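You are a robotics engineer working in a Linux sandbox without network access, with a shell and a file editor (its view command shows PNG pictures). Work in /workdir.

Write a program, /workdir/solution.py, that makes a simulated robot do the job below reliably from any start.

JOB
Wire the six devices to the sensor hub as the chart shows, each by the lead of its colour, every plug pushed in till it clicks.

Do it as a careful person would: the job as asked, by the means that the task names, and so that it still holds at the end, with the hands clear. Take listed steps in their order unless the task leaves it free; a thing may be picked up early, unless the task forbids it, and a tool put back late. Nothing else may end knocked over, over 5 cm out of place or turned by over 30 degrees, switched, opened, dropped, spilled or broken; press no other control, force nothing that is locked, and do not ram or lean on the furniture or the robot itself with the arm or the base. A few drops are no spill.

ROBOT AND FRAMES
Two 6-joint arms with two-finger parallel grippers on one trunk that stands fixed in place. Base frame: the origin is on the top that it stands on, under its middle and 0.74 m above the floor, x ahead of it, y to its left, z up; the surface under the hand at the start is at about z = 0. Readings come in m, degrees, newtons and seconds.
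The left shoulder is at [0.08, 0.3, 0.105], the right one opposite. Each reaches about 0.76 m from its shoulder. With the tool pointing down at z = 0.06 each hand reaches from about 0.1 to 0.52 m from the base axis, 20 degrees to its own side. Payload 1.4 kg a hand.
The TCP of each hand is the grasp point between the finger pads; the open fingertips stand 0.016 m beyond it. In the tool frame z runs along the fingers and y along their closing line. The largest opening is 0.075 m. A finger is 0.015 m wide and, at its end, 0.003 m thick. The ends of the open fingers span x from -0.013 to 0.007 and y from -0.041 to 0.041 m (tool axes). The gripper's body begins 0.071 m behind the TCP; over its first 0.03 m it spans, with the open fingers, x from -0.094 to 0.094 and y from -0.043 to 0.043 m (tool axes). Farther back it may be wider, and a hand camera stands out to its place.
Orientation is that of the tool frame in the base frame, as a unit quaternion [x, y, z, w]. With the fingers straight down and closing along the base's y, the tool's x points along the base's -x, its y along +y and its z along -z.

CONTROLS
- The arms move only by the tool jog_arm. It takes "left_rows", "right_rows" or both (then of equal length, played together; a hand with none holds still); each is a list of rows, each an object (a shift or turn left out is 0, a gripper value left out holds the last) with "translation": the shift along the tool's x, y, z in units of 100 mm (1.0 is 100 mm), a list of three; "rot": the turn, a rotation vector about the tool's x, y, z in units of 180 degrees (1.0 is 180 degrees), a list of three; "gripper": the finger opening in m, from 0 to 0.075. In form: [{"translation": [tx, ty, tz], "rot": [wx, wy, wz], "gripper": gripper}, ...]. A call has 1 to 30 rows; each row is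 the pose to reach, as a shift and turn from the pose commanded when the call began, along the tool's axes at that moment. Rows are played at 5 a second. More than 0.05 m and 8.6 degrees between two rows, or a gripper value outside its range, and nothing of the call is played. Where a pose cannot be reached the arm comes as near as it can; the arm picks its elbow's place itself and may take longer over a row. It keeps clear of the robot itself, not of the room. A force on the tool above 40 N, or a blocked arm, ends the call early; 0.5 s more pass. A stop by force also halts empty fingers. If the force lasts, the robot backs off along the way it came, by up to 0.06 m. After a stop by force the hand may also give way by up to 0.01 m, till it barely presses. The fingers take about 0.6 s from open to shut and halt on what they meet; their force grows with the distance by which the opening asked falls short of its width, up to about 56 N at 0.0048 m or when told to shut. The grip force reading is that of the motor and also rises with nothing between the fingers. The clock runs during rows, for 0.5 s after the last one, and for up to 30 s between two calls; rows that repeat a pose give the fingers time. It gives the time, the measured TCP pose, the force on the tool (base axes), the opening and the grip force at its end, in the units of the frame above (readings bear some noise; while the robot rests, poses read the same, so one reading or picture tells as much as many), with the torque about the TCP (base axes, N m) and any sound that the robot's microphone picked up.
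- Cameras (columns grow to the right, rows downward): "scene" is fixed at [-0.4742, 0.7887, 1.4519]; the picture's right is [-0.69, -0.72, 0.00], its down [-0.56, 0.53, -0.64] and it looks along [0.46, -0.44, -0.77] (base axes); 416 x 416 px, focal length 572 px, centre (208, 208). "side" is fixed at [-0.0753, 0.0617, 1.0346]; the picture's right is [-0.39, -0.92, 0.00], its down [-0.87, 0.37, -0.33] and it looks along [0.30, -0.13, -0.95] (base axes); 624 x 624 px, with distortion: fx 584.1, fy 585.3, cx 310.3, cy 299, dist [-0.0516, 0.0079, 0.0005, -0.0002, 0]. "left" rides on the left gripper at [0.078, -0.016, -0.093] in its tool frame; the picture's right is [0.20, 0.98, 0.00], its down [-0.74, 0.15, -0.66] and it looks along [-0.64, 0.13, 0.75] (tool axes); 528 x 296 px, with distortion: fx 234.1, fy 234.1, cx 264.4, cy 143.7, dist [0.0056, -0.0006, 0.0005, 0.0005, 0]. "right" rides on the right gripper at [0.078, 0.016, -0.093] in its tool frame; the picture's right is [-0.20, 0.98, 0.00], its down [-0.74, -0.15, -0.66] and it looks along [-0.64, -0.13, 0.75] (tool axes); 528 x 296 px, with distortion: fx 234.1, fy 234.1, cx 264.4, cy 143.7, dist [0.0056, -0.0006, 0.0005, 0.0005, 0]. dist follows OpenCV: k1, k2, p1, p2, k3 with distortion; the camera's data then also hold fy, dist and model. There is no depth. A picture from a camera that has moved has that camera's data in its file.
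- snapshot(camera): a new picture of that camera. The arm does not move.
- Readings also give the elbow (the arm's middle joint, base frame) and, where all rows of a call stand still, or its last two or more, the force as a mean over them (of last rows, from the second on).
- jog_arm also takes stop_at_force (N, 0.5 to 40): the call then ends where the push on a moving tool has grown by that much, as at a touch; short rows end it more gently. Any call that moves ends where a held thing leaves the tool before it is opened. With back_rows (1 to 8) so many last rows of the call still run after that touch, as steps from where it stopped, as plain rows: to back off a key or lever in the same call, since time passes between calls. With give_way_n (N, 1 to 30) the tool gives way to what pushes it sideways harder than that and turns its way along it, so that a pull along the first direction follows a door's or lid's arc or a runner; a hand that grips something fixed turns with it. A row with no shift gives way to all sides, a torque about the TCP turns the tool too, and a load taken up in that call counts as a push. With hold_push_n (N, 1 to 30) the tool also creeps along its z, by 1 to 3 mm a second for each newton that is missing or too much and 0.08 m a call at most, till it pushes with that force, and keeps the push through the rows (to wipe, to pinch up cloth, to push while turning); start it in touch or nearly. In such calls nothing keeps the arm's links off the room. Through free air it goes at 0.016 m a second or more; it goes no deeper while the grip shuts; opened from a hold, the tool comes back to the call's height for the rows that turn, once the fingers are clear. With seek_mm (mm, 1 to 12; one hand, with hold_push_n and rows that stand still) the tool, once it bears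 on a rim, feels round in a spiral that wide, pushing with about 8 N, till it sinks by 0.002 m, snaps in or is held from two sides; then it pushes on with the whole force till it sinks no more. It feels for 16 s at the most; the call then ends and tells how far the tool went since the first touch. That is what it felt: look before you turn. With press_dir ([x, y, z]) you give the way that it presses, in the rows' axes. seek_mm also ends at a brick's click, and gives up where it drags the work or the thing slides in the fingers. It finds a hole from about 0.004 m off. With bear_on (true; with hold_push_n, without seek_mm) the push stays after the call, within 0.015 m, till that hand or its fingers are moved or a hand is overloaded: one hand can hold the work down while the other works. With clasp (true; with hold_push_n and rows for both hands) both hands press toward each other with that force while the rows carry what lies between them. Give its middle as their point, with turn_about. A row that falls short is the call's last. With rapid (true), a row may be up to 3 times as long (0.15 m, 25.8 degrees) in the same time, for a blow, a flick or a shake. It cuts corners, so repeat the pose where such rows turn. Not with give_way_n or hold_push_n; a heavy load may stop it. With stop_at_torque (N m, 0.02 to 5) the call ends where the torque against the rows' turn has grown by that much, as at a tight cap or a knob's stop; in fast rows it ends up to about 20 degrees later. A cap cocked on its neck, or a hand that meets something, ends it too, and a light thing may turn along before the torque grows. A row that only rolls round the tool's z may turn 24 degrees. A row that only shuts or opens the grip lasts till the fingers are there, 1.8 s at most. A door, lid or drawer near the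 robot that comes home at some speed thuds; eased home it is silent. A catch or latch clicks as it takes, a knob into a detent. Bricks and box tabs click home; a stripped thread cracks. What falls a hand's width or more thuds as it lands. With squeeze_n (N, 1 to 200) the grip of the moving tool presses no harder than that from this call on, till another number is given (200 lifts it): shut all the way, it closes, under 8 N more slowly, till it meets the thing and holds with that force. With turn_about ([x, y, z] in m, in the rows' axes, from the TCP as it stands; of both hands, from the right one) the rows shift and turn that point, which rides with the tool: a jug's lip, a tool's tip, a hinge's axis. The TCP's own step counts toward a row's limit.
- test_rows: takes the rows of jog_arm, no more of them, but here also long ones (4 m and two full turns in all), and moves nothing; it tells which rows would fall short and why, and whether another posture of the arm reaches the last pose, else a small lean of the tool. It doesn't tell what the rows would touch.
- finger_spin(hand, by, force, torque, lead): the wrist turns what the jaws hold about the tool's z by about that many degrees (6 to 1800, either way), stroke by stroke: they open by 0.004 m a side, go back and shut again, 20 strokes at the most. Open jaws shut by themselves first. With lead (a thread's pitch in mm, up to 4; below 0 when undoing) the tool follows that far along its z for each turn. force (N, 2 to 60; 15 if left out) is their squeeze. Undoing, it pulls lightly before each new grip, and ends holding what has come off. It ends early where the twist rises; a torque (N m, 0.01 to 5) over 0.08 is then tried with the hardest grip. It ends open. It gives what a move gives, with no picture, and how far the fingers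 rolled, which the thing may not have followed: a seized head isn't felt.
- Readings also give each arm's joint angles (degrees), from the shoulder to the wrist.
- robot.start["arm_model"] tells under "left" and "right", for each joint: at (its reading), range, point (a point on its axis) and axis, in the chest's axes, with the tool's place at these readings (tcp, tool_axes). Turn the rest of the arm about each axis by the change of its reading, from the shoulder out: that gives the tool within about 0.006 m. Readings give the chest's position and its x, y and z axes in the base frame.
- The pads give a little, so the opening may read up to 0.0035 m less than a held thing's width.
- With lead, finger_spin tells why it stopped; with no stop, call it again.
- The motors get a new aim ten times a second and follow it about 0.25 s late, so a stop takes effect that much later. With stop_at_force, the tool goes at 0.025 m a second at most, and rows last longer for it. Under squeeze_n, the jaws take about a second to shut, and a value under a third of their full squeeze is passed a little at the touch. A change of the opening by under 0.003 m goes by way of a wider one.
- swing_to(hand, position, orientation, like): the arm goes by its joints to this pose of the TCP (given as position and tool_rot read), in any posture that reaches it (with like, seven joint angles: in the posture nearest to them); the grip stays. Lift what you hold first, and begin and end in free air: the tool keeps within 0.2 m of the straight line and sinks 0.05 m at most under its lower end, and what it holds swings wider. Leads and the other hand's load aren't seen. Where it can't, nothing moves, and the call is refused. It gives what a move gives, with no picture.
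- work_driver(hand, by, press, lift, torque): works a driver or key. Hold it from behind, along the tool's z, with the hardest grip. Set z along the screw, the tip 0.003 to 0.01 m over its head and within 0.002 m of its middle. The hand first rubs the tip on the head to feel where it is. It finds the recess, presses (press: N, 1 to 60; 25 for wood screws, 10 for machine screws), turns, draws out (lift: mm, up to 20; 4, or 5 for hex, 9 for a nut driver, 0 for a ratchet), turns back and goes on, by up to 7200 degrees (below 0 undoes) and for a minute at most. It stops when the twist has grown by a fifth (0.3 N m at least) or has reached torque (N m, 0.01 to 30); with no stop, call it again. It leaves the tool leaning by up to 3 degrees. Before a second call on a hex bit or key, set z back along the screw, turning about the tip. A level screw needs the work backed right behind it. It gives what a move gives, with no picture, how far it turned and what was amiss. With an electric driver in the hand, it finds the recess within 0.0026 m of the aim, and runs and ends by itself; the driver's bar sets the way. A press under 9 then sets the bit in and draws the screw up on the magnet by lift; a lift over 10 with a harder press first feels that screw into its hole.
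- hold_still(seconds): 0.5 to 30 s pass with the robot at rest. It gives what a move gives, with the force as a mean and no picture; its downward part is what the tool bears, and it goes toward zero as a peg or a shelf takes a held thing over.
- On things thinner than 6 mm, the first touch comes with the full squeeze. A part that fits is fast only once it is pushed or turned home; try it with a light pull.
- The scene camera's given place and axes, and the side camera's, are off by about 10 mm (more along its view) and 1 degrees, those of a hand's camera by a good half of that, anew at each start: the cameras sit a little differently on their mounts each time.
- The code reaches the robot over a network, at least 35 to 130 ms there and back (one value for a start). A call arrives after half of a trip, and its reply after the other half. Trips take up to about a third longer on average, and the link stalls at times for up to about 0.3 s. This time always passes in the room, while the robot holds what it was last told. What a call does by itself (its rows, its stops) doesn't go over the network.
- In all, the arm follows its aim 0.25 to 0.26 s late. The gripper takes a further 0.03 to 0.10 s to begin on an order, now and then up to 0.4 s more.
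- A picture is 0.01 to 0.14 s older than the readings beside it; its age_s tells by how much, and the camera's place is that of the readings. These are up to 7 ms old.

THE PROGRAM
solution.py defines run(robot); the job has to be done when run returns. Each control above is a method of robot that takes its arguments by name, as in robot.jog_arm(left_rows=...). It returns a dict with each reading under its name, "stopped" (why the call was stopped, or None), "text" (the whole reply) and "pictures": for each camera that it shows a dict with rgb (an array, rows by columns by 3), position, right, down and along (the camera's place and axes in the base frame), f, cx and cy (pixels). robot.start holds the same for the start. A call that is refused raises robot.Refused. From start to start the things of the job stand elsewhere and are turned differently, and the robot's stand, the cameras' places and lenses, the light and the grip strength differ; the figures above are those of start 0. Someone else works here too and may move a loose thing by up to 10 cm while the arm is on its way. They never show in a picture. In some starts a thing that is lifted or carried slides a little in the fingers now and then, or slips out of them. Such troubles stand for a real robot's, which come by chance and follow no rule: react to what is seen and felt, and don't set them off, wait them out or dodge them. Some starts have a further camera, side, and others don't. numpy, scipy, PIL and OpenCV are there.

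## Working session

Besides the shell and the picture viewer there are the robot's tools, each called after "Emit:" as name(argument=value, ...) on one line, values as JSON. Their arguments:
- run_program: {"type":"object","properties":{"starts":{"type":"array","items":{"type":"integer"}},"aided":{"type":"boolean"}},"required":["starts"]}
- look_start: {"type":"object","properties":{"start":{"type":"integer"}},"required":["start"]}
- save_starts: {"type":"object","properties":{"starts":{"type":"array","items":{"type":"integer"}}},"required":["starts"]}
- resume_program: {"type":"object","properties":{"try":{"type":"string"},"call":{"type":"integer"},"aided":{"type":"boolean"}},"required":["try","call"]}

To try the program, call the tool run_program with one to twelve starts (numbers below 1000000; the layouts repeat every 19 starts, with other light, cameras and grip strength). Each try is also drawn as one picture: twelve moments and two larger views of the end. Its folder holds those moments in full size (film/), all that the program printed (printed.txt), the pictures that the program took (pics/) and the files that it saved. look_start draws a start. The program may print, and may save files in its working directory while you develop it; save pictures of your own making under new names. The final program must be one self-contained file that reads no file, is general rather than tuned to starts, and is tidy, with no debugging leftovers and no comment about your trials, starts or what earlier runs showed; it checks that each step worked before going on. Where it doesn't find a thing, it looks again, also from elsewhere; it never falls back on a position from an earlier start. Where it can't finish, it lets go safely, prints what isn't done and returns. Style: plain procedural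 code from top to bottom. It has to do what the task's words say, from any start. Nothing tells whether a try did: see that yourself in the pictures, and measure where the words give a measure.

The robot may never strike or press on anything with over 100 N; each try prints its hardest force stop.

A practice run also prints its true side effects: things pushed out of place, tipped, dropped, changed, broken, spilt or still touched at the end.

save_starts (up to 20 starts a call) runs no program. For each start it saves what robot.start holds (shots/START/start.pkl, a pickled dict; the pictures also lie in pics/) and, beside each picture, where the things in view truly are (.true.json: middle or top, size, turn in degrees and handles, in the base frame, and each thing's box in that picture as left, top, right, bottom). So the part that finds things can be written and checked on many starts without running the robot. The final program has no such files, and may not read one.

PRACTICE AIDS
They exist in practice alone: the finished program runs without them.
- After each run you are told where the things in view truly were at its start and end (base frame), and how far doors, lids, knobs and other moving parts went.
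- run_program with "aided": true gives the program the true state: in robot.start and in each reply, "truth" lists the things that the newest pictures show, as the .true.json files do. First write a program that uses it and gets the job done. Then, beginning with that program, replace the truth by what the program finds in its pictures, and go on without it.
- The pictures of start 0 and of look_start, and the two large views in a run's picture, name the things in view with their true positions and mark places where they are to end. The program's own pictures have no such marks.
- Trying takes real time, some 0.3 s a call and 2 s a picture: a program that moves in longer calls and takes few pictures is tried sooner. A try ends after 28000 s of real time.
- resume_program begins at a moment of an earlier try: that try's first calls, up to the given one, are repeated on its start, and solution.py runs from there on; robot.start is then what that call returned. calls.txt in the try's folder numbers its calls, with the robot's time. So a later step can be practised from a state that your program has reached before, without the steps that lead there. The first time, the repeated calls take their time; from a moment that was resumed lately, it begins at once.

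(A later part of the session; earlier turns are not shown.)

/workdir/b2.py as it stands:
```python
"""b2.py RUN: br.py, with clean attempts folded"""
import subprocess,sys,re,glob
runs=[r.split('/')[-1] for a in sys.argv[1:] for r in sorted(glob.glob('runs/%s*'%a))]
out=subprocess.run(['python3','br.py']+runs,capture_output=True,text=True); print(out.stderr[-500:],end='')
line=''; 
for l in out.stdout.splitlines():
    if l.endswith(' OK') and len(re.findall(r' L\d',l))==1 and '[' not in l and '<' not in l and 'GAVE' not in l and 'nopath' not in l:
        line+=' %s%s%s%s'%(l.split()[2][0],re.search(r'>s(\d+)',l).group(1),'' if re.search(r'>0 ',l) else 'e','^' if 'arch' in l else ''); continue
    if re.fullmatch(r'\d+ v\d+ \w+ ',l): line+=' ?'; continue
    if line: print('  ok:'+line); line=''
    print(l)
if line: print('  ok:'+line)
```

```bash
cd /workdir && sed -n 401,786p src/p6_job.py
```

```text
    goals = [pose(start + [0, 0, 0.05], hand_pose(arm)[:3, :3])]
    for y, rise in ((start[1], 72), ((start[1] + lane) / 2, 80), (lane, 72), (lane, 45), (lane, 20)):
        reach = np.sqrt(max(TETHER ** 2 - (y - anchor[1]) ** 2, 0.12 ** 2))
        place = [anchor[0] - min(reach * np.cos(rise * DEG), 0.18), y, anchor[2] + reach * np.sin(rise * DEG)]
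        goal = pose(place, attitude(tilt=GRIP_TILT + 130 * max(place[2] - 0.1, 0)))
        if strain(arm, goal) < 0.8:
            goals.append(goal)
    dbg('note', s='arch%d' % len(goals))
    return goals


def take_aim(job, arm, colour, socket, held, side):
    """Hold the plug to one side of its socket and look at both.

    Gives (its pose in the hand, the socket's shifts), or None if it can't be brought there.
    """
    goal = plugging_pose(job, socket, held, best_roll(job, arm, socket, held)[0], 0)
    stands = [pose([-back, aside * 38 * MM, 22 * MM]) @ goal for aside in (side, -side) for back in (0.045, 0.03)]
    stand = min(stands, key=lambda stand: max(strain(arm, stand), 0.9))
    if not carry(job, arm, colour, route(job, arm, stand)) or not holding(arm):
        return None
    move(job, arm, [stand], rest=2)
    view = look(job, arm)
    shifts = [shift[1:] for seen, shift in sight_sockets(job, view).items() if seen == socket]
    return held_pose(job, view, colour, held, CARRIED_SPREAD), shifts


def push_home(job, arm, socket, held, shift, face):
    """Line the plug up, feel for the socket from just before depth face, and push till it clicks.

    Gives None if it clicked. If not, it draws back and gives (the depth where the pin met the face, whether it jammed).
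    """
    def at(depth):
        return plugging_pose(job, socket, held, roll, depth, shift)

    def pin_depth():
        return (placed(hand_pose(arm), pin) - frame[:3, 3]) @ frame[:3, 0]

    roll, frame = best_roll(job, arm, socket, held)[0], socket_frame(job, socket)
    pin, before = placed(held, [PIN_END, 0, 0]), at(face - 22 * MM)
    if not (move(job, arm, [pose([0, 0, 12 * MM]) @ before, before], pace=0.015, rest=0)
            and settle(job, arm, at(face - 8 * MM)) and holding(arm)):
        return face, False
    dbg('extra', n=look(job, arm) and 0)
    dbg('lined', socket=socket, tip=placed(hand_pose(arm), pin), target=frame[:3, 3], plug=hand_pose(arm) @ held, roll=roll)
    job['heard'], slack = '', face - 8 * MM - pin_depth()
    for depth in face + np.arange(1, 23, 3) * MM:
        going = move(job, arm, [at(depth)], pace=0.004, rest=1, touching=True)
        dbg('step', depth=depth, read=pin_depth(), tip=placed(hand_pose(arm), pin) - frame[:3, 3])
        if not going or depth - pin_depth() > max(slack, 0) + 2.5 * MM:
            break
    face, jammed = pin_depth(), False
    for force, least in PUSHES:
        if not going or 'snap' in job['heard'] or pin_depth() < face + least:
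            break
        jammed = least > 0
        going = (lean_on(job, arm, at(pin_depth() + 2 * MM), pin, frame[:3, 0] * force)
                 and (force < 15 or keeps_pushing(job, arm)))
        dbg('push', force=force, tip=placed(hand_pose(arm), pin) - frame[:3, 3], heard=job['heard'], last=False)
    lean_on(job, arm, pose(-3 * MM * frame[:3, 0]) @ hand_pose(arm), pin, np.zeros(3))
    dbg('pushed', heard=job['heard'])
    if 'snap' in job['heard']:
        if 'pop' not in job['heard'].split('snap')[-1]:
            return None
        job['pops'] -= 1
    move(job, arm, [at(face - 20 * MM)], pace=0.008, rest=0, touching=True)
    return np.clip(face - 2 * MM, -6 * MM, 12 * MM), jammed or not going


def let_go(job, arm):
    set_fingers(job, arm, SLIM)
    move(job, arm, [hand_pose(arm) @ pose([0, 0, -0.04])], pace=0.012, rest=0)


def plug_in(job, arm, colour, socket, held):
    """Seat the plug in the hand in a socket and let go of it. False with the plug still held, or lost.

    A miss is tried again at the next aim, a jam at the same one with the hand leaning back, clear of the device.
    """
    aims, leans = list(AIMS), list(LEANS)
    face, shifts, side = 0, [], np.sign(hand_pose(arm)[1, 3] - socket_points(job['rail'])[socket, 1])
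    for attempt in range(len(AIMS)):
        if attempt in (0, 1, 4):
            sighted = take_aim(job, arm, colour, socket, held, side)
            if sighted is None:
                break
            held, shifts, side = sighted[0], shifts + sighted[1], -side
        if not holding(arm):
            break
        leaning = held @ pose([PIN_END, 0, 0], turned([0, leans[0], 0])) @ pose([-PIN_END, 0, 0])
        outcome = push_home(job, arm, socket, leaning, aims[0] + (np.mean(shifts, 0) if shifts else 0), face)
        if outcome is None:
            let_go(job, arm)
            return True
        face, jammed = outcome
        if jammed and len(leans) == 1:
            break
        (leans if jammed else aims).pop(0)
    return False


def deliver(job, arm, colour, socket, held, direct):
    """Put the plug in the hand into its socket if it can go there directly, or else lay it down. True if it clicked."""
    plug, tugs = hand_pose(arm) @ held, job['tugs'][colour]
    twin, lane = sum(job['wiring'][colour]) - socket, socket_points(job['rail'])[socket, 1]
    if direct and twin in job['filled'] and any(passes(plug, lane, other) for other in sum(job['loose'].values(), [])):
        carry(job, arm, colour, arch(job, arm, twin, lane))
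    if direct and job['tugs'][colour] == tugs and plug_in(job, arm, colour, socket, held):
        job['filled'][socket], job['tried'][colour], job['laid'][colour] = colour, [], []
        dbg('filled', colour=colour, socket=socket)
        return True
    job['loose'][colour].append(put_down(job, arm, colour, held, socket) if arm['gap'] > 0.001 else plug)
    return False


def connect(job, colour, place, socket, aside):
    """Put the loose plug that lies nearest to place into a socket, or only lay it aside.

    Gives how much of a setback the attempt was.
    """
    planned = far_socket(job, colour)
    view, plugs = search(job, colour, place[:2, 3])
    if far_socket(job, colour) not in (None, planned, socket):
        return 0
    for plug in sorted(plugs, key=lambda plug: np.linalg.norm((plug - place)[:3, 3])):
        choice = choose_grip(job, colour, plug, socket)
        if choice is not None:
            break
    else:
        dbg('note', s='NO GRIP' if plugs else 'NOT FOUND')
        job['tried'][colour].append('misled')
        return RETHINK / 2
    arm, grip, foremost, direct = choice
    dbg('choice', colour=colour, socket=socket, plug=plug)
    dbg('note', s='%s%s%s' % (arm['name'][0], '' if direct else grip, ' ASIDE' if aside else ''))
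    job['overview'] = view
    picked = pick_up(job, arm, colour, plug, grip, foremost)
    if picked is None:
        return 1
    job['loose'][colour] = sorted(job['loose'][colour], key=lambda other: np.linalg.norm((other - plug)[:3, 3]))[1:]
    direct = direct and picked[1] and not aside
    return 0 if deliver(job, arm, colour, socket, picked[0], direct) or not direct else RETHINK / 3


# ---------------------------------------------------------------- plugs that are seated

def seize(job, arm, socket):
    """Grip the plug in a socket. False, with the hand drawn back, if it got no hold."""
    goal = plugging_pose(job, socket, usual_hold(), best_roll(job, arm, socket, usual_hold())[0], PIN_DEPTH)
    take_turn(job, arm)
    arm['opening'], job['heard'] = SLIM, ''
    if not travel(job, arm, goal @ pose([0, 0, -0.04])):
        return False
    if settle(job, arm, goal, pace=0.008) and set_fingers(job, arm, 0) and holding(arm):
        return True
    let_go(job, arm)
    return False


def work_plug(job, arm, socket, forces, sound):
    """Push the seized plug in, or pull it out, harder and harder till it makes the sound. True if it did."""
    pin, axis = placed(usual_hold(), [PIN_END, 0, 0]), socket_frame(job, socket)[:3, 0]
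    start = hand_pose(arm)
    for force in forces:
        if not (lean_on(job, arm, start, pin, axis * force) and keeps_pushing(job, arm)) or sound in job['heard']:
            break
    dbg('note', s='work%d:%d%s' % (socket, force, sound in job['heard']))
    lean_on(job, arm, hand_pose(arm), pin, np.zeros(3))
    return sound in job['heard']


def handiest(job, sockets):
    """The arm that gets at these sockets best, the first above all."""
    def cost(arm):
        costs = [min(best_roll(job, arm, socket, usual_hold())[1], 2) for socket in sockets]
        return costs[0] > 1.1, sum(costs)

    return min(job['arms'].values(), key=cost)


def draw_out(job, arm, colour):
    """Take the plug in the hand so far from its twin that the lead is drawn straight and the twin follows."""
    def cost(goal):
        span, way = (np.linalg.norm((goal - other)[:3, 3]) for other in (job['loose'][colour][0], hand_pose(arm)))
        return abs(span - STRETCH) + 0.2 * way + 0.2 * goal[2, 3] + 0.1 * strain(arm, goal)

    goals = [pose([job['rail'][0] - back, job['rail'][1] + aside, z], attitude(yaw, GRIP_TILT))
             for back in (0.12, 0.2) for aside in np.arange(-0.45, 0.51, 0.05) for z in (0.1, 0.2) for yaw in (-30, 0, 30)]
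    goal = min((goal for goal in goals if has_room(job, arm, goal, 0.85)), key=cost, default=hand_pose(arm))
    dbg('note', s='OUT(%.0f,%.0f,%.0f)' % tuple(goal[:3, 3] / MM))
    carry(job, arm, colour, route(job, arm, goal))


def change_ends(job, colour, far):
    """Move a lead's seated plug to its other socket, by a far way if need be, to draw a stuck loose end free."""
    socket, other = sorted(job['wiring'][colour], key=lambda socket: socket not in job['filled'])
    arm = handiest(job, (socket, other))
    dbg('choice', colour=colour, socket=other, plug=socket_frame(job, socket))
    dbg('note', s='SWAP')
    if socket not in job['filled'] or other in job['filled'] or not seize(job, arm, socket):
        return
    if not work_plug(job, arm, socket, (-15, -19, -23, -27), 'pop'):
        let_go(job, arm)
        return
    del job['filled'][socket]
    job['pops'] -= 1
    move(job, arm, [pose([-0.025, 0, 0]) @ hand_pose(arm)], pace=0.01, rest=0)
    if far:
        draw_out(job, arm, colour)
    deliver(job, arm, colour, other, usual_hold(), best_roll(job, arm, other, usual_hold())[1] < 1.1)


# ---------------------------------------------------------------- the order of work

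def passes(plug, lane, other):
    """Whether a plug that is taken to y = lane draws its cable across another."""
    return min(plug[1, 3], lane) < other[1, 3] < max(plug[1, 3], lane)


def far_socket(job, colour):
    """The socket to fill first if another lead has dragged this one off, or None.

    The two may be hooked together, and the long way to that socket pulls this one free.
    """
    if len(job['loose'][colour]) == 2 and colour in job['bends']:
        for socket in job['wiring'][colour]:
            point = socket_points(job['rail'])[socket]
            now = max(np.linalg.norm(bend_of(plug) - point) for plug in job['loose'][colour])
            if now > max(np.linalg.norm(job['bends'][colour] - point) + 0.11, 0.45):
                return socket
    return None


def moves_of(job, colour):
    """A lead's remaining moves as (plug, socket), the shortest first. The other end then creeps outward."""
    plugs, lanes = job['loose'][colour], socket_points(job['rail'])[:, 1]
    sockets = [socket for socket in job['wiring'][colour] if socket not in job['filled']]
    if len(plugs) < 2:
        return list(zip(plugs, sockets))
    far = far_socket(job, colour)
    k, socket = min(itertools.product((0, 1), sockets if far is None else [far]),
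                    key=lambda pair: abs(plugs[pair[0]][1, 3] - lanes[pair[1]]))
    outward = np.sign((plugs[1 - k] - plugs[k])[1, 3])
    twin = pose([0.015, 0.03 * outward, 0]) @ plugs[1 - k] @ level([0, 0, 0], 25 * DEG * outward)
    return [(plugs[k], socket), (twin, sum(sockets) - socket)]


def cable_course(job, colour, moves):
    """Points (x, y) along a lead while these moves of it are still to be made."""
    share = np.linspace(0, 1, 40)[:, None]
    seats = [socket_points(job['rail'])[socket, :2] - [0.02, 0]
             for socket in job['wiring'][colour] if socket not in [move[1] for move in moves]]
    if not moves:
        span = seats[1] - seats[0]
        depth = 0.03 + 0.43 * np.sqrt(max(0.38 ** 2 - span @ span, 0))
        return seats[0] + span * (1 - np.cos(share * np.pi)) / 2 - np.sin(share * np.pi) ** 0.6 * [depth, 0]
    strands = [placed(plug, share * [-0.2, 0, 0])[:, :2] for plug, _ in moves]
    strands += [seat + share * [-0.22, 0] + share ** 2 * [0, 0.8 * (strands[0][-1, 1] - seat[1])] for seat in seats]
    return np.vstack(strands)


def covers(course, plug):
    """Near 1 if a cable's course runs over a plug, near 0 if it stays well away."""
    body = placed(plug, [[-0.02, 0, 0], [0, 0, 0], [0.015, 0, 0]])[:, :2]
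    return np.exp(-(np.linalg.norm(course[:, None] - body, axis=2).min() / 0.03) ** 2)


def hindrance(job, colour, move, first, other, rest):
    """How much another lead, with the moves rest still to be made, hinders a move of this one."""
    lanes, (plug, socket) = socket_points(job['rail'])[:, 1], move
    low, high = np.sort(lanes[list(job['wiring'][other])])
    cost = covers(cable_course(job, other, rest), plug) * (0.7 if rest else 1 + (high - low > 0.25))
    swept = 1.5 if first and abs(plug[1, 3] - lanes[socket]) > 0.15 else 0.2
    cost += sum(swept * passes(plug, lanes[socket], loose) + 0.01 * (lanes[goal] > lanes[socket]) for loose, goal in rest)
    # Leads that end far apart cannot both be plugged in once they are hooked together.
    if abs(lanes[list(job['wiring'][colour])].mean() - (low + high) / 2) > 0.22:
        touching = np.linalg.norm(job['bends'].get(colour, 9) - job['bends'].get(other, 0)) < 0.12
        cost += 2 * (first and touching and len(rest) == 1) + 2 * (not rest and low < plug[1, 3] < high)
    return cost


def best_order(job):
    """All remaining moves as (colour, plug, socket), in the order in which the leads hinder each other least."""
    leads = [(colour, moves_of(job, colour)) for colour in COLOURS]
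    costs = {(i, k, j, done): hindrance(job, colour, move, k < len(moves) - 1, other, others[done:])
             for i, (colour, moves) in enumerate(leads) for k, move in enumerate(moves)
             for j, (other, others) in enumerate(leads) if j != i for done in range(len(others) + 1)}
    best = {}
    for state in itertools.product(*(range(len(moves), -1, -1) for _, moves in leads)):
        options = []
        for i, (colour, moves) in enumerate(leads):
            if state[i] < len(moves):
                cost, order = best[(*state[:i], state[i] + 1, *state[i + 1:])]
                cost += sum(costs[i, state[i], j, done] for j, done in enumerate(state) if j != i)
                options.append((cost, [(colour, *moves[state[i]])] + order))
        best[state] = min(options, key=lambda option: option[0], default=(0, []))
    dbg('plan', cost=best[state][0], order=[move[0][0] + str(move[2]) for move in best[state][1]])
    return best[state][1]


# ---------------------------------------------------------------- the job

def strike_off(job, view):
    """Take the sockets that a view shows empty off the list of filled ones. Gives how many those were."""
    emptied = set(empty_sockets(job, view)) & set(job['filled'])
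    for socket in emptied:
        dbg('note', s='EMPTY%d' % socket)
        job['loose'][job['filled'].pop(socket)].append(socket_frame(job, socket) @ pose([-0.06, 0, 0]))
    return len(emptied)


def inspect(job):
    """Look along the rail for sockets that are empty again. If that doesn't explain each pop heard, try the plugs."""
    unexplained, job['pops'] = job['pops'], 0
    for arm in job['arms'].values():
        take_turn(job, arm)
        arm['opening'] = WIDE
        for aside in (0.06, 0.2, 0.33):
            place = [job['rail'][0] - 0.11, job['rail'][1] + arm['side'] * aside, 0.11]
            if travel(job, arm, pose(place, attitude(tilt=25)), pace=0.04):
                unexplained -= strike_off(job, look(job, arm))
    for socket in sorted(job['filled']):
        if unexplained > 0 and socket in job['filled']:
            arm = handiest(job, [socket])
            if seize(job, arm, socket):
                unexplained -= work_plug(job, arm, socket, (16, 19), 'snap')
                let_go(job, arm)
            else:
                unexplained -= strike_off(job, look(job, arm))


def next_move(job, setbacks):
    """What to do now, as (colour, plug, socket, aside). A plug that lies below the next socket is laid aside first."""
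    order = best_order(job)
    colour, plug, socket = min(order, key=lambda move: setbacks[move[0]] // (RETHINK + 4))
    for other, plugs in job['loose'].items():
        for blocker in plugs:
            if blocker is not plug and below(job, socket, blocker) > 0.3 and job['cleared'].count((other, socket)) < 2:
                job['cleared'].append((other, socket))
                moves = [move for move in order if move[0] == other and move[2] != socket]
                return other, blocker, min(moves, key=lambda move: abs((move[1] - blocker)[1, 3]))[2], True
    return colour, plug, socket, False


def wire_up(job):
    """Plug in lead after lead till a last look along the rail finds nothing amiss."""
    setbacks = dict.fromkeys(COLOURS, 0)
    for _ in range(PATIENCE):
        dbg('checkpoint')
        if job['pops'] or not any(job['loose'].values()):
            inspect(job)
            if not job['pops'] and not any(job['loose'].values()):
                return
            continue
        colour, plug, socket, aside = next_move(job, setbacks)
        before, tugs = setbacks[colour], job['tugs'][colour]
        setback = max(connect(job, colour, plug, socket, aside), RETHINK / 2 * (job['tugs'][colour] > tugs))
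        setbacks[colour] = 0 if socket in job['filled'] else before + setback
        if setbacks[colour] // RETHINK > before // RETHINK and not job['pops']:
            change_ends(job, colour, setbacks[colour] >= 2 * RETHINK)
    for colour, plugs in job['loose'].items():
        if plugs:
            print(f'Not done: the {colour} lead is not plugged in at both ends.')


def run(robot):
    job = {'robot': robot, 'arms': {name: make_arm(robot.start, name) for name in ('left', 'right')},
           'rail': np.r_[0.45, 0, SOCKET_HEIGHT, np.zeros(2 + len(SOCKET_PLACES))],
           'loose': {colour: [pose([0.33, 0, 0]), pose([0.33, 0, 0])] for colour in COLOURS},
           'tried': {colour: [] for colour in COLOURS}, 'laid': {colour: [] for colour in COLOURS},
           'views': [], 'overview': None, 'sightings': [], 'bends': {}, 'filled': {}, 'cleared': [],
           'tugs': dict.fromkeys(COLOURS, 0), 'wiring': None, 'heard': '', 'pops': 0, 'working': None}
    dbg('job', job=job)
    for arm in job['arms'].values():
        move(job, arm, [pose([0.28, arm['side'] * 0.34, 0.18], attitude(tilt=8))], pace=0.04, rest=0)
    if not all(survey(job, arm) or survey(job, arm) for arm in reversed(job['arms'].values())):
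        print('Not done: the sockets were not found, so nothing is wired.')
        return
    job['wiring'] = read_chart(job)
    dbg('note', s='' if job['wiring'] == {'yellow': (3, 1), 'grey': (4, 0), 'blue': (5, 9), 'orange': (6, 2), 'purple': (7, 11), 'green': (8, 10)} else 'CHART WRONG')
    if job['wiring'] is None:
        print('Not done: the chart could not be read, so nothing is wired.')
    else:
        wire_up(job)
    for arm in job['arms'].values():
        park(job, arm)
```

```bash
cd /workdir && cat src/p3_see.py src/p4_plugs.py src/p5_chart.py
```

```text
# ---------------------------------------------------------------- pictures

def picture_pose(picture):
    axes = np.array([picture['right'], picture['down'], picture['along']]).T
    return pose(picture['position'], Rotation.from_matrix(axes).as_matrix())


def make_lens(picture):
    height, width = picture['rgb'].shape[:2]
    matrix = np.array([[picture['f'], 0, picture['cx']],
                       [0, picture.get('fy', picture['f']), picture['cy']], [0, 0, 1]], float)
    distortion = np.array(picture.get('dist', np.zeros(5)), float)
    pixels = np.mgrid[:height, :width][::-1].reshape(2, -1).T.astype(float)
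    flat = cv2.undistortPoints(pixels[:, None], matrix, distortion)[:, 0]
    rays = np.c_[flat, np.ones(len(flat))]
    rays /= np.linalg.norm(rays, axis=1, keepdims=True)
    return {'matrix': matrix, 'distortion': distortion, 'rays': rays.reshape(height, width, 3)}


def to_pixels(lens, local):
    """Pixels of points given in the camera's axes."""
    depth = np.maximum(local[..., 2], MM)
    x, y = local[..., 0] / depth, local[..., 1] / depth
    k1, k2, p1, p2, k3 = lens['distortion']
    r2 = np.minimum(x * x + y * y, 4)
    gain = 1 + r2 * (k1 + r2 * (k2 + r2 * k3))
    bent = np.stack([x * gain + 2 * p1 * x * y + p2 * (r2 + 2 * x * x),
                     y * gain + p1 * (r2 + 2 * y * y) + 2 * p2 * x * y], -1)
    return bent * np.diag(lens['matrix'])[:2] + lens['matrix'][:2, 2]


def project(lens, eye, points):
    return to_pixels(lens, (points - eye[:3, 3]) @ eye[:3, :3])


def sample(image, pixels):
    pixels = np.clip(pixels, -1000, 2000).astype(np.float32)
    return cv2.remap(image, pixels, None, cv2.INTER_CUBIC)


def eye_of(view):
    """Where the camera stood for a view, by the present knowledge of its arm."""
    return nudged(view['tool'], view['twists'] @ view['arm']['errors']) @ view['arm']['mount']


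def hand_mask(arm, gap):
    """The pixels that the hand's own fingers and body cover."""
    mask = np.zeros(arm['lens']['rays'].shape[:2], np.uint8)
    solids = [GRIPPER_BODY, GRIPPER_BODY + [0, 0, 11 * MM]]
    for side in (1, -1):
        corners = finger_corners(gap, side)
        solids += [corners[i:i + 2].reshape(-1, 3) for i in range(len(corners) - 1)]
    for solid in solids:
        pixels = np.clip(project(arm['lens'], arm['mount'], solid), -2000, 2000)
        cv2.fillConvexPoly(mask, cv2.convexHull(np.rint(pixels).astype(np.int32)), 1)
    return ndimage.binary_dilation(mask)


def look(job, arm):
    reply = job['robot'].snapshot(camera=arm['name'])
    listen(job, reply)
    picture = reply['pictures'][arm['name']]
    tool = picture_pose(picture) @ arm['unmount']
    view = {'arm': arm, 'rgb': picture['rgb'], 'tool': tool, 'gap': arm['gap'], 'hand': hand_mask(arm, arm['gap']),
            'twists': error_twists(tool, chain(arm, arm['now'])[1])}
    dbg('look', view=view, now=arm['now'], errors=arm['errors'], mount=arm['mount'], rail=job['rail'])
    return view


def find_fingertips(arm, views):
    """Correct the camera's place on the hand by the tips of the open fingers.

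    The fingers are what stays dark in all views.
    """
    lights = [view['rgb'].mean(2, dtype=np.float32) for view in views]
    bright = np.max([np.minimum(light / np.percentile(light, 80), 1) for light in lights], 0)
    tips = (FINGERTIP + [0, views[0]['gap'] / 2, 0]) * [[1, 1, 1], [1, -1, 1]]
    steps, found = np.arange(-18, 18, 0.25), []
    for tip in tips:
        end, root = project(arm['lens'], arm['mount'], np.array([tip, tip - [0, 0, 10 * MM]]))
        ahead = (end - root) / np.linalg.norm(end - root)
        grid = end + steps[:, None, None] * ahead * 1.5 + steps[None, :, None] * [ahead[1], -ahead[0]]
        patch = sample(bright.astype(np.float32), grid)
        labels = ndimage.label(patch < np.mean(np.percentile(patch, [3, 90])))[0]
        finger = grid[labels == np.bincount(labels[0], minlength=2)[1:].argmax() + 1]
        if len(finger) == 0:
            return False
        found.append(finger[finger @ ahead > (finger @ ahead).max() - 3].mean(0))
    fit = least_squares(lambda shift: (project(arm['lens'], pose(shift) @ arm['mount'], tips) - found).ravel(),
                        np.zeros(3), x_scale=MM)
    dbg('tips', arm=arm['name'], shift=fit.x, miss=fit.fun)
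    if np.abs(fit.fun).max() > 2.5 or np.linalg.norm(fit.x) > 0.025:
        return False
    arm['mount'] = pose(fit.x) @ arm['mount']
    return True


# ---------------------------------------------------------------- sockets

def socket_points(rail):
    """The sockets of a rail given by x, y, z, yaw, stretch and each socket's own shift."""
    along = SOCKET_PLACES * (1 + rail[4]) + rail[5:]
    return rail[:3] + np.outer(along, [-np.sin(rail[3]), np.cos(rail[3]), 0])


def socket_frame(job, socket):
    return level(socket_points(job['rail'])[socket], job['rail'][3])


def ring_likeness(image, step):
    """Normalised correlation with a socket's white ring and dark hole."""
    size = round(10.5 * MM / step)
    radius = np.hypot(*np.mgrid[-size:size + 1, -size:size + 1]) * step / MM
    ring = np.clip((radius - 3.2) / 1.2 + 0.5, 0, 1) * np.clip((8.4 - radius) / 1.2 + 0.5, 0, 1)
    disc = (radius < 9.6).astype(np.float32)
    ring = (ring - ring[disc > 0].mean()) * disc
    total = cv2.filter2D(image, -1, disc)
    spread = np.maximum(cv2.filter2D(image * image, -1, disc) - total * total / disc.sum(), 0)
    return cv2.filter2D(image, -1, ring / np.linalg.norm(ring)) / np.sqrt(spread + 25 * disc.sum())


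def find_rings(view, face):
    """Empty sockets in a view, as points on the upright plane x = face and as pixels."""
    arm, eye, step = view['arm'], eye_of(view), 0.75 * MM
    y, z = np.meshgrid(eye[1, 3] - np.arange(-0.4, 0.4, step), np.arange(0.11, -0.04, -step))
    plane = np.dstack([np.full_like(y, face), y, z])
    pixels = project(arm['lens'], eye, plane)
    image = sample(view['rgb'].mean(2, dtype=np.float32), pixels)
    free = sample(1 - view['hand'].astype(np.float32), pixels) > 0.5
    free = ndimage.minimum_filter(free, 21, mode='constant')
    free &= face - eye[0, 3] > 0.5 * np.linalg.norm(plane - eye[:3, 3], axis=2)
    score = np.max([ring_likeness(image, step * scale) for scale in (0.85, 0.93, 1, 1.08, 1.17)], 0)
    points = []
    for i, j in zip(*np.nonzero(free & (score > 0.77) & (score == ndimage.maximum_filter(score, 21)))):
        down, right = ((a - c) / (2 * (a - 2 * b + c) - 1e-9)
                       for a, b, c in (score[i - 1:i + 2, j], score[i, j - 1:j + 2]))
        points.append(plane[i, j] - np.array([0, right, down]) * step)
    points = np.reshape(points, (-1, 3))
    return points, project(arm['lens'], eye, points)


def recognise_rail(view):
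    """Find the rail by the spacing of its rings alone: (pixels, sockets, middle), or None."""
    origin, best, best_score = eye_of(view)[:3, 3], None, 5.5
    for face in origin[0] + np.array([0.17, 0.21, 0.26, 0.32]):
        points, pixels = find_rings(view, face)
        rays = points - origin
        for yaw in np.arange(-8, 8.1, 1) * DEG if len(points) > 5 else ():
            normal, along = turned([0, 0, yaw]).T[:2]
            for distance in (face - origin[0]) * np.arange(0.8, 1.25, 0.01):
                hits = rays * (distance / (rays @ normal))[:, None]
                offsets = (hits @ along)[:, None] - SOCKET_PLACES
                misses = np.abs(offsets[None] - offsets.reshape(-1, 1, 1))
                scores = np.exp(-(misses.min(1) / (4 * MM)) ** 2).sum(1)
                k = scores.argmax()
                if scores[k] > best_score:
                    sockets = np.nonzero(misses[k].min(0) < 5 * MM)[0]
                    middle = origin + normal * distance + along * offsets.ravel()[k]
                    best, best_score = (pixels[misses[k].argmin(0)[sockets]], sockets, middle), scores[k]
    return best


def calibrate(job):
    """Fit the rail's place and both arms' errors to all sockets sighted so far."""
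    arms, sightings, rail = list(job['arms'].values()), job['sightings'], job['rail']
    spread = np.r_[1, 1, 0.3 * MM, 3 * DEG, 0.005, np.full(len(SOCKET_PLACES), 1 * MM)]
    usual = np.r_[rail[:2], SOCKET_HEIGHT, np.zeros(len(rail) - 3)]
    groups = []
    for k, arm in enumerate(arms):
        own = [sighting for sighting in sightings if sighting['arm'] is arm]
        if own:
            groups.append((k, arm, {key: np.array([s[key] for s in own])
                                    for key in ('tool', 'twists', 'socket', 'pixel')}))

    def residuals(values):
        points = socket_points(usual + values[:len(rail)] * spread)
        errors, parts = values[len(rail):].reshape(2, -1), [values]
        for k, arm, seen in groups:
            twists = seen['twists'] @ errors[k]
            axes = Rotation.from_rotvec(twists[:, 3:]).as_matrix() @ seen['tool'][:, :3, :3]
            towards = points[seen['socket']] - seen['tool'][:, :3, 3] - twists[:, :3]
            pixels = project(arm['lens'], arm['mount'], np.einsum('ni,nij->nj', towards, axes))
            misses = (pixels - seen['pixel']) / 0.5
            parts.append((misses / (1 + (misses ** 2).sum(1, keepdims=True) / 4) ** 0.25).ravel())
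            parts.append(twists[:, :3].ravel() / (2.5 * MM * len(twists) ** 0.5))
        return np.concatenate(parts)

    first = np.r_[(rail - usual) / spread, arms[0]['errors'], arms[1]['errors']]
    values = least_squares(residuals, first, method='lm', x_scale='jac', xtol=1e-4, ftol=1e-4).x
    job['rail'] = usual + values[:len(rail)] * spread
    arms[0]['errors'], arms[1]['errors'] = values[len(rail):].reshape(2, -1)


def empty_sockets(job, view, leeway=0):
    """The pixel of each socket whose ring and hole a view shows. Several rings alike may be off by up to leeway."""
    def worth(shift):
        matches = np.exp(-(np.linalg.norm(offsets - shift, axis=2) / 0.01) ** 2).max(0).sum()
        return matches - shift.any() - np.linalg.norm(shift) / 0.04

    points, pixels = find_rings(view, job['rail'][0])
    if len(points) == 0:
        return {}
    offsets = points[:, None] - socket_points(job['rail'])
    shifts = [np.zeros(3), *offsets[np.linalg.norm(offsets, axis=2) < leeway]]
    distances = np.linalg.norm(offsets - max(shifts, key=worth), axis=2)
    return {socket: pixels[distances[:, socket].argmin()] for socket in np.nonzero(distances.min(0) < 0.014)[0]}


def sight_sockets(job, view, afresh=False):
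    """Add the empty sockets in a view to the calibration.

    Gives, for each, how far it is seen from its calibrated place.
    """
    if afresh:
        match = recognise_rail(view)
        if match is None:
            return {}
        pixels, sockets, middle = match
        if not job['sightings']:
            job['rail'][:2] = middle[:2]
        seen = dict(zip(sockets, pixels))
    else:
        seen = empty_sockets(job, view, 0.045 if job['wiring'] is None else 0)
        seen = {socket: pixel for socket, pixel in seen.items() if socket not in job['filled']}
    for socket, pixel in seen.items():
        job['sightings'].append({'arm': view['arm'], 'tool': view['tool'], 'twists': view['twists'],
                                 'socket': socket, 'pixel': pixel})
    if seen:
        calibrate(job)
    eye, offsets = eye_of(view), {}
    for socket, pixel in seen.items():
        point = socket_points(job['rail'])[socket]
        ray = eye[:3, :3] @ sample(view['arm']['lens']['rays'], pixel.reshape(1, 1, 2))[0, 0]
        offsets[socket] = eye[:3, 3] + ray * (point[0] - eye[0, 3]) / ray[0] - point
    dbg('sockets', offsets=offsets, rail=job['rail'])
    return offsets


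# ---------------------------------------------------------------- plugs

def colour_maps(rgb, plain):
    """How much each pixel looks like each lead. plain marks what is mostly white ground."""
    image = cv2.GaussianBlur(rgb.astype(np.float32), (0, 0), 0.5) + 2
    light = image.mean(2)
    plain = plain & (np.ptp(image, axis=2) < 0.3 * image.max(2))
    white = np.percentile(light[plain], 70)
    lit = plain & (light > 0.6 * white)
    if (lit & (image.max(2) < 252)).sum() > 500:
        lit &= image.max(2) < 252
    image /= np.median((image / light[..., None])[lit], axis=0)
    hue, saturation, value = cv2.split(cv2.cvtColor(image / white, cv2.COLOR_RGB2HSV))
    maps = {}
    for colour, (own_hue, own_saturation) in HUES.items():
        off = np.abs((hue - own_hue + 180) % 360 - 180)
        maps[colour] = (np.clip((14 - off) / 4, 0, 1) * np.clip((value - 0.1) / 0.06, 0, 1)
                        * np.clip((saturation / own_saturation - 0.1) / 0.8, 0, 1))
    vivid = ndimage.binary_dilation((saturation > 0.27) & (value > 0.12), iterations=2)
    soft = cv2.GaussianBlur(image, (0, 0), 0.7) + 6
    blueness = np.log(2 * soft[..., 2] / (soft[..., 0] + soft[..., 1]))
    ground = (plain & ~vivid & (value > 0.45) & (np.abs(blueness) < 0.05)).astype(np.float32)
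    blueness -= cv2.GaussianBlur(blueness * ground, (0, 0), 18) / (cv2.GaussianBlur(ground, (0, 0), 18) + 0.01)
    blueness *= ~vivid * np.clip((value - 0.2) / 0.08, 0, 1)
    fullest = np.clip(ndimage.maximum_filter(cv2.GaussianBlur(blueness, (0, 0), 2), 13), 0.05, 0.12)
    maps['grey'] = np.clip((blueness / fullest - 0.2) / 0.6, 0, 1)
    return maps, vivid


def study(job, view):
    """Add to a view its rays, where they meet the table, and its colour maps."""
    eye = view['eye'] = eye_of(view)
    view['rays'] = view['arm']['lens']['rays'] @ eye[:3, :3].T
    view['range'] = (PLUG_RADIUS - eye[2, 3]) / np.minimum(view['rays'][..., 2], -0.001)
    view['ground'] = eye[:3, 3] + view['rays'] * view['range'][..., None]
    ahead, aside = np.moveaxis(view['ground'][..., :2] - job['rail'][:2], 2, 0)
    view['table'] = ((ahead < np.where(np.abs(aside) < RAIL_SPANS[-1] + 0.02, -8 * MM, 0.04))
                     & (view['ground'][..., 0] > 0.1) & (-ROOM_RIGHT < aside) & (aside < 0.7)
                     & (view['range'] < 0.42) & ~view['hand'])
    view['maps'], view['vivid'] = colour_maps(view['rgb'], view['table'] if view['table'].mean() > 0.05
                                              else ~view['hand'])
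    return view


def outline_distance(rays, origin, plug, parts):
    """How far each ray passes outside the outline of a plug's parts (below 0: inside)."""
    axis, offset = plug[:3, 0], origin - plug[:3, 3]
    across = offset - (offset @ axis) * axis
    lean, dot = rays @ axis, rays @ across
    sin2 = np.maximum(1 - lean * lean, 1e-6)
    sin, cos = np.sqrt(sin2), np.maximum(np.abs(lean), 1e-3)
    square = np.maximum(across @ across - dot * dot / sin2, 1e-12)
    low, high, radius = parts.T[..., None]
    beyond = np.abs(offset @ axis - dot / sin2 * lean - (low + high) / 2) - (high - low) / 2
    rise = np.maximum(beyond, 0) * sin / cos
    radial = np.sqrt(square + rise * rise)
    sideways = (radial - radius) * radial / np.sqrt(square + (rise / cos) ** 2)
    return np.maximum(sideways, beyond * sin - radius * cos).min(0)


def plug_patch(view, colour, plug, margin):
    """The pixels within margin of a plug's outline: what they show, and which may hide it."""
    origin = view['eye'][:3, 3]
    towards = plug[:3, 3] - origin
    distance = np.linalg.norm(towards)
    near = view['rays'] @ towards > distance * np.cos(0.045 / distance)
    near[near] = outline_distance(view['rays'][near], origin, plug, np.vstack([PLUG_SLEEVE, PLUG_METAL])) < margin
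    seen, others = view['maps'][colour][near], view['vivid'][near]
    if colour != 'grey':
        others = np.max([view['maps'][other][near] for other in COLOURS if other != colour], 0) > 0.4
    cable = outline_distance(view['rays'][near], origin, plug, CABLE_ROOM) < 0
    cable &= outline_distance(view['rays'][near], origin, plug, PLUG_SLEEVE[1:]) > 0
    ends = project(view['arm']['lens'], view['eye'], placed(plug, [[-0.022, 0, 0], [0.012, 0, 0]]))
    return {'rays': view['rays'][near], 'origin': origin, 'seen': seen, 'hidden': view['hand'][near] | others | cable,
            'pixel': (towards @ view['eye'][:3, 2]) / view['arm']['lens']['matrix'][0, 0],
            'framed': bool((ends > 0).all() and (ends < near.shape[::-1]).all())}


def plug_misses(patch, plug, bloat=0.0):
    """The plug's coloured outline as it would look in a patch, and how the patch differs."""
    outside = outline_distance(patch['rays'], patch['origin'], plug, PLUG_SLEEVE)
    if (plug[:3, 3] - patch['origin']) @ plug[:3, 0] < 0:
        outside = np.maximum(outside, -outline_distance(patch['rays'], patch['origin'], plug, PLUG_METAL))
    drawn = 1 / (1 + np.exp(np.clip((outside / patch['pixel'] - bloat) / 0.55, -30, 30)))
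    return drawn, (drawn - patch['seen']) * ~patch['hidden']


def fit_plug(views, colour, guess, spread):
    """Fit a plug's pose to views: (pose, share of its outline that disagrees).

    spread is how far it may be from guess: along, aside, up, yaw, and dip about one of its ends.
    """
    def posed(values):
        along, aside, up, yaw, dip = values[:5] * spread
        rise = PLUG_FOOT * (np.hypot(dip, DEG) - DEG)
        return guess @ level([along, aside, up + rise], yaw) @ pose(axes=turned([0, dip, 0]))

    def residuals(values):
        misses = np.concatenate([plug_misses(patch, posed(values), 0.4 * values[5])[1] for patch in patches])
        return np.r_[misses / (1 + (misses / 0.5) ** 2) ** 0.25, 1.5 * values]

    values = np.zeros(6)
    for margin in (7 * MM, 4 * MM):
        patches = [plug_patch(view, colour, posed(values), margin) for view in views]
        values = least_squares(residuals, values, method='lm', x_scale='jac', max_nfev=15, xtol=1e-3, ftol=1e-3).x
    patch = plug_patch(views[-1], colour, posed(values), 4 * MM)
    drawn, misses = plug_misses(patch, posed(values), 0.4 * values[5])
    shown = drawn[~patch['hidden']].sum()
    if not patch['framed'] or shown < max(20, 0.45 * drawn.sum()):
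        return posed(values), np.inf
    return posed(values), (misses ** 2).sum() / shown


def same_plug(one, other):
    along, aside, _ = np.abs((other[:3, 3] - one[:3, 3]) @ one[:3, :3])
    return along < 0.036 and aside < 0.011


def is_seated(job, view, colour, plug):
    """Whether what looks like a lying plug is something on the rail, seen from above."""
    origin = view['eye'][:3, 3]
    spot = origin + (plug[:3, 3] - origin) * (origin[2] - SOCKET_HEIGHT) / (origin[2] - plug[2, 3])
    seats = [socket_points(job['rail'])[socket] - [0.022, 0, 0] for socket, own in job['filled'].items() if own == colour]
    ahead, aside = (placed(plug, [[0, 0, 0], [-0.03, 0, 0]])[:, :2] - job['rail'][:2]).T
    return (((ahead > -4 * MM) & (np.abs(aside) < RAIL_SPANS[-1] - 0.03)).any()
            or any(np.linalg.norm((spot - seat) * (0.6, 1, 1)) < 0.012 for seat in seats))


def find_plugs(job, view, colour):
    """The plugs of a colour that lie on the table in a view, best seen first, as (pose, miss)."""
    lens, shade = view['arm']['lens'], view['maps'][colour] * ~view['hand']
    depth = view['range'] * lens['rays'][..., 2]
    radius = ndimage.distance_transform_edt(cv2.GaussianBlur(shade, (0, 0), 1) > 0.5) * depth / lens['matrix'][0, 0]
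    peaks = (radius > 3.6 * MM) & (radius < 16 * MM) & (radius == ndimage.maximum_filter(radius, 9)) & view['table']
    spots, found = [], []
    for spot in view['ground'][peaks][np.argsort(-radius[peaks])]:
        if len(spots) < 8 and all(np.linalg.norm(spot - other) > 0.009 for other in spots):
            spots.append(spot)
    for spot in spots:
        patch = plug_patch(view, colour, level(spot, 0), 0.035)
        stride = 1 + len(patch['seen']) // 1500
        patch.update({key: patch[key][::stride] for key in ('rays', 'seen', 'hidden')}, pixel=2 * patch['pixel'])
        guesses = [[level(spot, yaw) @ pose([ahead, 0, 0]) for ahead in (0, 3 * MM, 7 * MM)]
                   for yaw in np.arange(0, 360, 12) * DEG]
        misses = np.array([[(plug_misses(patch, guess)[1] ** 2).sum() for guess in row] for row in guesses])
        best = misses.min(1)
        dips = [k for k in np.argsort(best) if best[k] <= min(best[k - 1], best[(k + 1) % len(best)])]
        found += [fit_plug([view], colour, guesses[k][misses[k].argmin()], LYING_SPREAD) for k in dips[:2]]
    plugs = []
    for plug, miss in sorted(found, key=lambda fit: fit[1] - 0.04 * fit[0][0, 0]):
        if miss < 0.33 and not is_seated(job, view, colour, plug) and not any(same_plug(p, plug) for p, _ in plugs):
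            plugs.append((plug, miss))
    return plugs


# ---------------------------------------------------------------- the chart

def flattened(view, frame, left, right, top, bottom, step):
    """The pixels of a rectangle in a frame's y-z plane, and which of them the hand leaves free."""
    y, z = np.meshgrid(np.arange(left, right, -step), np.arange(top, bottom, -step))
    pixels = project(view['arm']['lens'], eye_of(view), placed(frame, np.dstack([0 * y, y, z])))
    return pixels, sample(1 - view['hand'].astype(np.float32), pixels) > 0.5


def ink_of(image, stroke):
    """How much darker than the ground each pixel of print is, given the widest stroke in pixels."""
    light = cv2.GaussianBlur(image.mean(2, dtype=np.float32), (0, 0), stroke / 12) + 2
    return 1 - light / ndimage.grey_closing(light, stroke)


def label_words(job, socket):
    """The two words above a device's socket, each from the view that shows it whole and largest."""
    def worth(view):
        pixels, free = flattened(view, *line)
        return free.mean() ** 20 * cv2.contourArea(pixels[[0, 0, -1, -1], [0, -1, -1, 0]].astype(np.float32))

    words = []
    for top, bottom in LABEL_LINES:
        line = socket_frame(job, socket), LABEL_HALF, -LABEL_HALF, top, bottom, 0.5 * MM
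        view = max(job['views'], key=worth)
        ink = ink_of(sample(view['rgb'], flattened(view, *line)[0]), 15)
        strength = np.sort(ink, axis=0)[-8:].mean(0)
        columns = np.nonzero(strength > 0.45 * np.percentile(strength, 90))[0]
        words.append(ink[:, columns.min():columns.max() + 1] if len(columns) > 20 else ink)
    return words


def word_likeness(ink, word):
    """How well a word, at any size, matches something in a strip of print."""
    sized = [cv2.resize(word, None, fx=scale, fy=scale, interpolation=cv2.INTER_AREA)
             for scale in np.geomspace(0.45, 0.85, 22)]
    return max(cv2.matchTemplate(ink, one, cv2.TM_CCOEFF_NORMED).max() for one in sized)


def chart_evidence(job):
    """For each row of the chart, how well each device's name and each colour fit it."""
    chart = level(job['rail'][:3], job['rail'][3]) @ pose(CHART_FOOT, turned([0, CHART_LEAN, 0]))
    labels = [label_words(job, socket) for socket in DEVICES]
    names, lines = np.zeros((len(CHART_ROWS), len(DEVICES), 2)), np.zeros((len(CHART_ROWS), len(COLOURS)))
    for view in job['views']:
        maps = colour_maps(view['rgb'], ~view['hand'])[0]
        for row, z in enumerate(CHART_ROWS):
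            pixels, free = flattened(view, chart, *CHART_NAMES, z + 0.018, z - 0.018, MM)
            if free.mean() > 0.4:
                ink = ink_of(sample(view['rgb'], pixels), 11)
                ink[~free] = np.indices(free.shape).sum(0)[~free] % 2 / 3
                names[row] = np.maximum(names[row], [[word_likeness(ink, word) for word in label] for label in labels])
            pixels, free = flattened(view, chart, *CHART_LINES, z + 0.012, z - 0.016, 2 * MM)
            for k, colour in enumerate(HUES):
                lines[row, k] += (sample(maps[colour].astype(np.float32), pixels) * free).max(0).sum()
    return names.mean(2), lines / np.maximum(lines.sum(0), 10)


def pairing(scores):
    """The column that goes with each row, and by how much that beats the next best pairing."""
    rows, columns = linear_sum_assignment(-scores)
    totals = []
    for barred in zip(rows, columns):
        others = scores.copy()
        others[barred] = -1
        totals.append(others[linear_sum_assignment(-others)].sum())
    return columns, scores[rows, columns].sum() - max(totals)


def read_chart(job):
    """The port and the device's socket for each colour, or None. It looks on till the reading is clear."""
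    further = [(arm, viewpoint) for viewpoint in CHART_VIEWS for arm in job['arms'].values()]
    while True:
        (devices, sure_names), (colours, sure_lines) = map(pairing, chart_evidence(job))
        dbg('note', s='chart %.2f %.2f' % (sure_names, sure_lines))
        if sure_lines > 0.4 and sure_names > (0.15 if further else 0.04):
            return {COLOURS[colour]: (port, DEVICES[device])
                    for port, colour, device in zip(HUB_PORTS, colours, devices)}
        if not further:
            return None
        look_from(job, *further.pop(0))
```

```bash
cd /workdir && cat build.py dev_tail.py bb.sh x4.py; python3 lint.py | grep -v shadows
```

```text
"""build.py final | LIMIT | LIMIT RUN TIME TAG [experiment.py]: join src/p*.py into solution.py"""
import glob,sys,re,pickle,base64,zlib
a=sys.argv[1:]
src=''.join(open(f).read() for f in sorted(glob.glob('/workdir/src/p*.py')))
if a==['final']:
    src=''.join(l for l in src.splitlines(True) if not l.lstrip().startswith('dbg('))
else:
    src+=open('/workdir/dev_tail.py').read()+'\n_LIMIT = %s\n_RESUME = None\n'%(a[0] if a else 1500)
    if a[1:]:
        d=(glob.glob(f'/workdir/runs/{a[1]}') or glob.glob(f'/workdir/runs/{a[1]}*'))[0]
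        tag,t,c,blob=[k for k in pickle.load(open(d+'/check.pkl','rb')) if k[1]<=float(a[2]) and k[0]==a[3]][-1]
        src+='_RESUME = (%d, %r, %r)\n'%(c,base64.b64encode(zlib.compress(blob)),t)
        if a[4:]: src+=open(a[4]).read()
        print('resume try',d.split('/')[-1],'call',c,'time',t)
compile(src,'solution.py','exec'); open('/workdir/solution.py','w').write(src); print(len(src.splitlines()),'lines')


import pickle as _pickle, traceback as _tb, time as _time
_LOG = []
_CHECK = []
_STATE = {'clock': 0, 'truth': None, 'calls': 0}


def dbg(tag, **data):
    import copy
    if tag == 'job':
        _STATE['job'] = data['job']; return
    if tag in ('checkpoint', 'grip'):
        job = _STATE['job']
        rays = {n: a['lens'].pop('rays') for n, a in job['arms'].items()}
        blob = _pickle.dumps(({k: v for k, v in job.items() if k not in ('robot', 'views', 'overview')}, data))
        for n, a in job['arms'].items(): a['lens']['rays'] = rays[n]
        _CHECK.append((tag, _STATE['clock'], _STATE['calls'], blob))
        if tag == 'checkpoint': return
    if tag == 'look':
        v = data.pop('view')
        data.update(arm=v['arm']['name'], png=cv2.imencode('.png', v['rgb'])[1].tobytes(), tool=v['tool'], twists=v['twists'], gap=v['gap'])
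    _LOG.append((tag, _STATE['clock'], _STATE['calls'], copy.deepcopy(data), _STATE['truth']))
    if _STATE['clock'] > _LIMIT and not _STATE.get('over'):
        _STATE['over'] = True
        raise TimeoutError('dev limit')


class _Proxy:
    def __init__(s, robot):
        s.robot = robot; s.start = robot.start; s.Refused = robot.Refused

    def __getattr__(s, name):
        def call(**k):
            r = getattr(s.robot, name)(**k)
            _STATE['calls'] += 1
            _STATE['clock'] = r.get('clock', _STATE['clock']); _STATE['truth'] = r.get('truth')
            extra = {a: b for a, b in r.items() if a not in s.start and not a.startswith(('left', 'right', 'chest', 'clock', 'text', 'pictures')) and 'joints allow' not in a and 'mean' not in a and a not in ('taken', 'truth')}
            if name != 'snapshot':
                _LOG.append(('reply', _STATE['clock'], _STATE['calls'], dict(extra=extra, stopped=r.get('stopped'), **{a: r.get(a) for a in ('left_ft_force', 'right_ft_force', 'left_finger_gap', 'right_finger_gap', 'left_grasp_force', 'right_grasp_force')}), None))
            return r
        return call


_run = run


def run(robot):
    try:
        if _RESUME:
            import base64, zlib
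            job, data = _pickle.loads(zlib.decompress(base64.b64decode(_RESUME[1])))
            _STATE.update(job=job, calls=_RESUME[0], clock=_RESUME[2])
            for a in job['arms'].values():
                m = a['lens']['matrix']
                a['lens'] = make_lens(dict(rgb=np.zeros((296, 528)), f=m[0, 0], fy=m[1, 1], cx=m[0, 2], cy=m[1, 2], dist=a['lens']['distortion']))
            job['robot'] = _Proxy(robot)
            experiment(job, data)
        else:
            _run(_Proxy(robot))
    except Exception:
        print(_tb.format_exc()[-500:] if 'dev limit' not in _tb.format_exc() else 'dev limit')
    job = _STATE.get('job', {})
    _pickle.dump(_CHECK, open('check.pkl', 'wb'))
    print('filled', len(job.get('filled', {})), 'clock', _STATE['clock'])
    _pickle.dump((_LOG, robot.start, {k: v for k, v in job.items() if k not in ('robot', 'sightings', 'views', 'overview')}), open('log.pkl', 'wb'))


def experiment(job, data):
    wire_up(job)

#!/bin/bash
python3 b2.py "$@" | sed -E 's/ E[0-9,]+>/ >/; s/ hov([0-9]+) m([0-9.]+|inf) p[-0-9/]+/ h\1/; s/ [AG]-?[0-9.]+ m([0-9.]+|inf)//g; s/drag( -?[0-9]+)* (-?[0-9]+)/drag\2/g; s/( \?){4,}/ ?+/g' | cut -c1-${W:-190}


def experiment(job, data):
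    job.update(views=[], overview=None)
    wire_up(job)
unused top set()
long [782, 1082, 1222, 1296, 1485, 1571]
```

```bash
cd /workdir && cat lib.py t13.py | head -80; ls runs | tail -20
```

```text
import os; os.environ['OMP_NUM_THREADS']='1'; os.environ['OPENBLAS_NUM_THREADS']='1'
import glob,pickle,time,sys
DBG=[]
def dbg(tag,**k): DBG.append((tag,k))
exec(''.join(open(f).read() for f in sorted(glob.glob('/workdir/src/p*.py'))))
from util import save,grid,up,load
np.set_printoptions(precision=2,suppress=True,linewidth=190)
from show import *
# offline exercise of the planner and spot chooser on checkpoints
import glob
for run in ('028_start27','028_start18','028_start35'):
    V,end=getviews(run)
    for tag,t,c,blob in pickle.load(open('runs/%s/check.pkl'%run,'rb')):
        if tag=='checkpoint' and t<700:
            job,_=pickle.loads(blob)
            m=next_move(job,dict.fromkeys(COLOURS,0))
            print('%s%d%s'%(m[0][0],m[2],'A'*m[3]),end=' ')
        if tag=='grip' and t<300:
            job,d=pickle.loads(blob)
            if d['ok']:
                v=[v for v in V if v['t']<t and v['gap']>0.07][-1]; job['overview']=study(job,v)
                s=[k for k in job['wiring'][d['colour']] if k not in job['filled']][0]
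                spot=choose_spot(job,job['arms'][d['arm']],d['colour'],d['held'],s)
                print('(%.0f,%.0f)'%tuple(spot[:2,3]/MM),end=' ')
    print()
028_start25
028_start27
028_start29
028_start31
028_start32
028_start35
029_start27
030_start29
031_start23
031_start24
031_start26
031_start28
031_start30
031_start33
031_start34
031_start36
031_start37
031_start38
031_start39
031_start40
```

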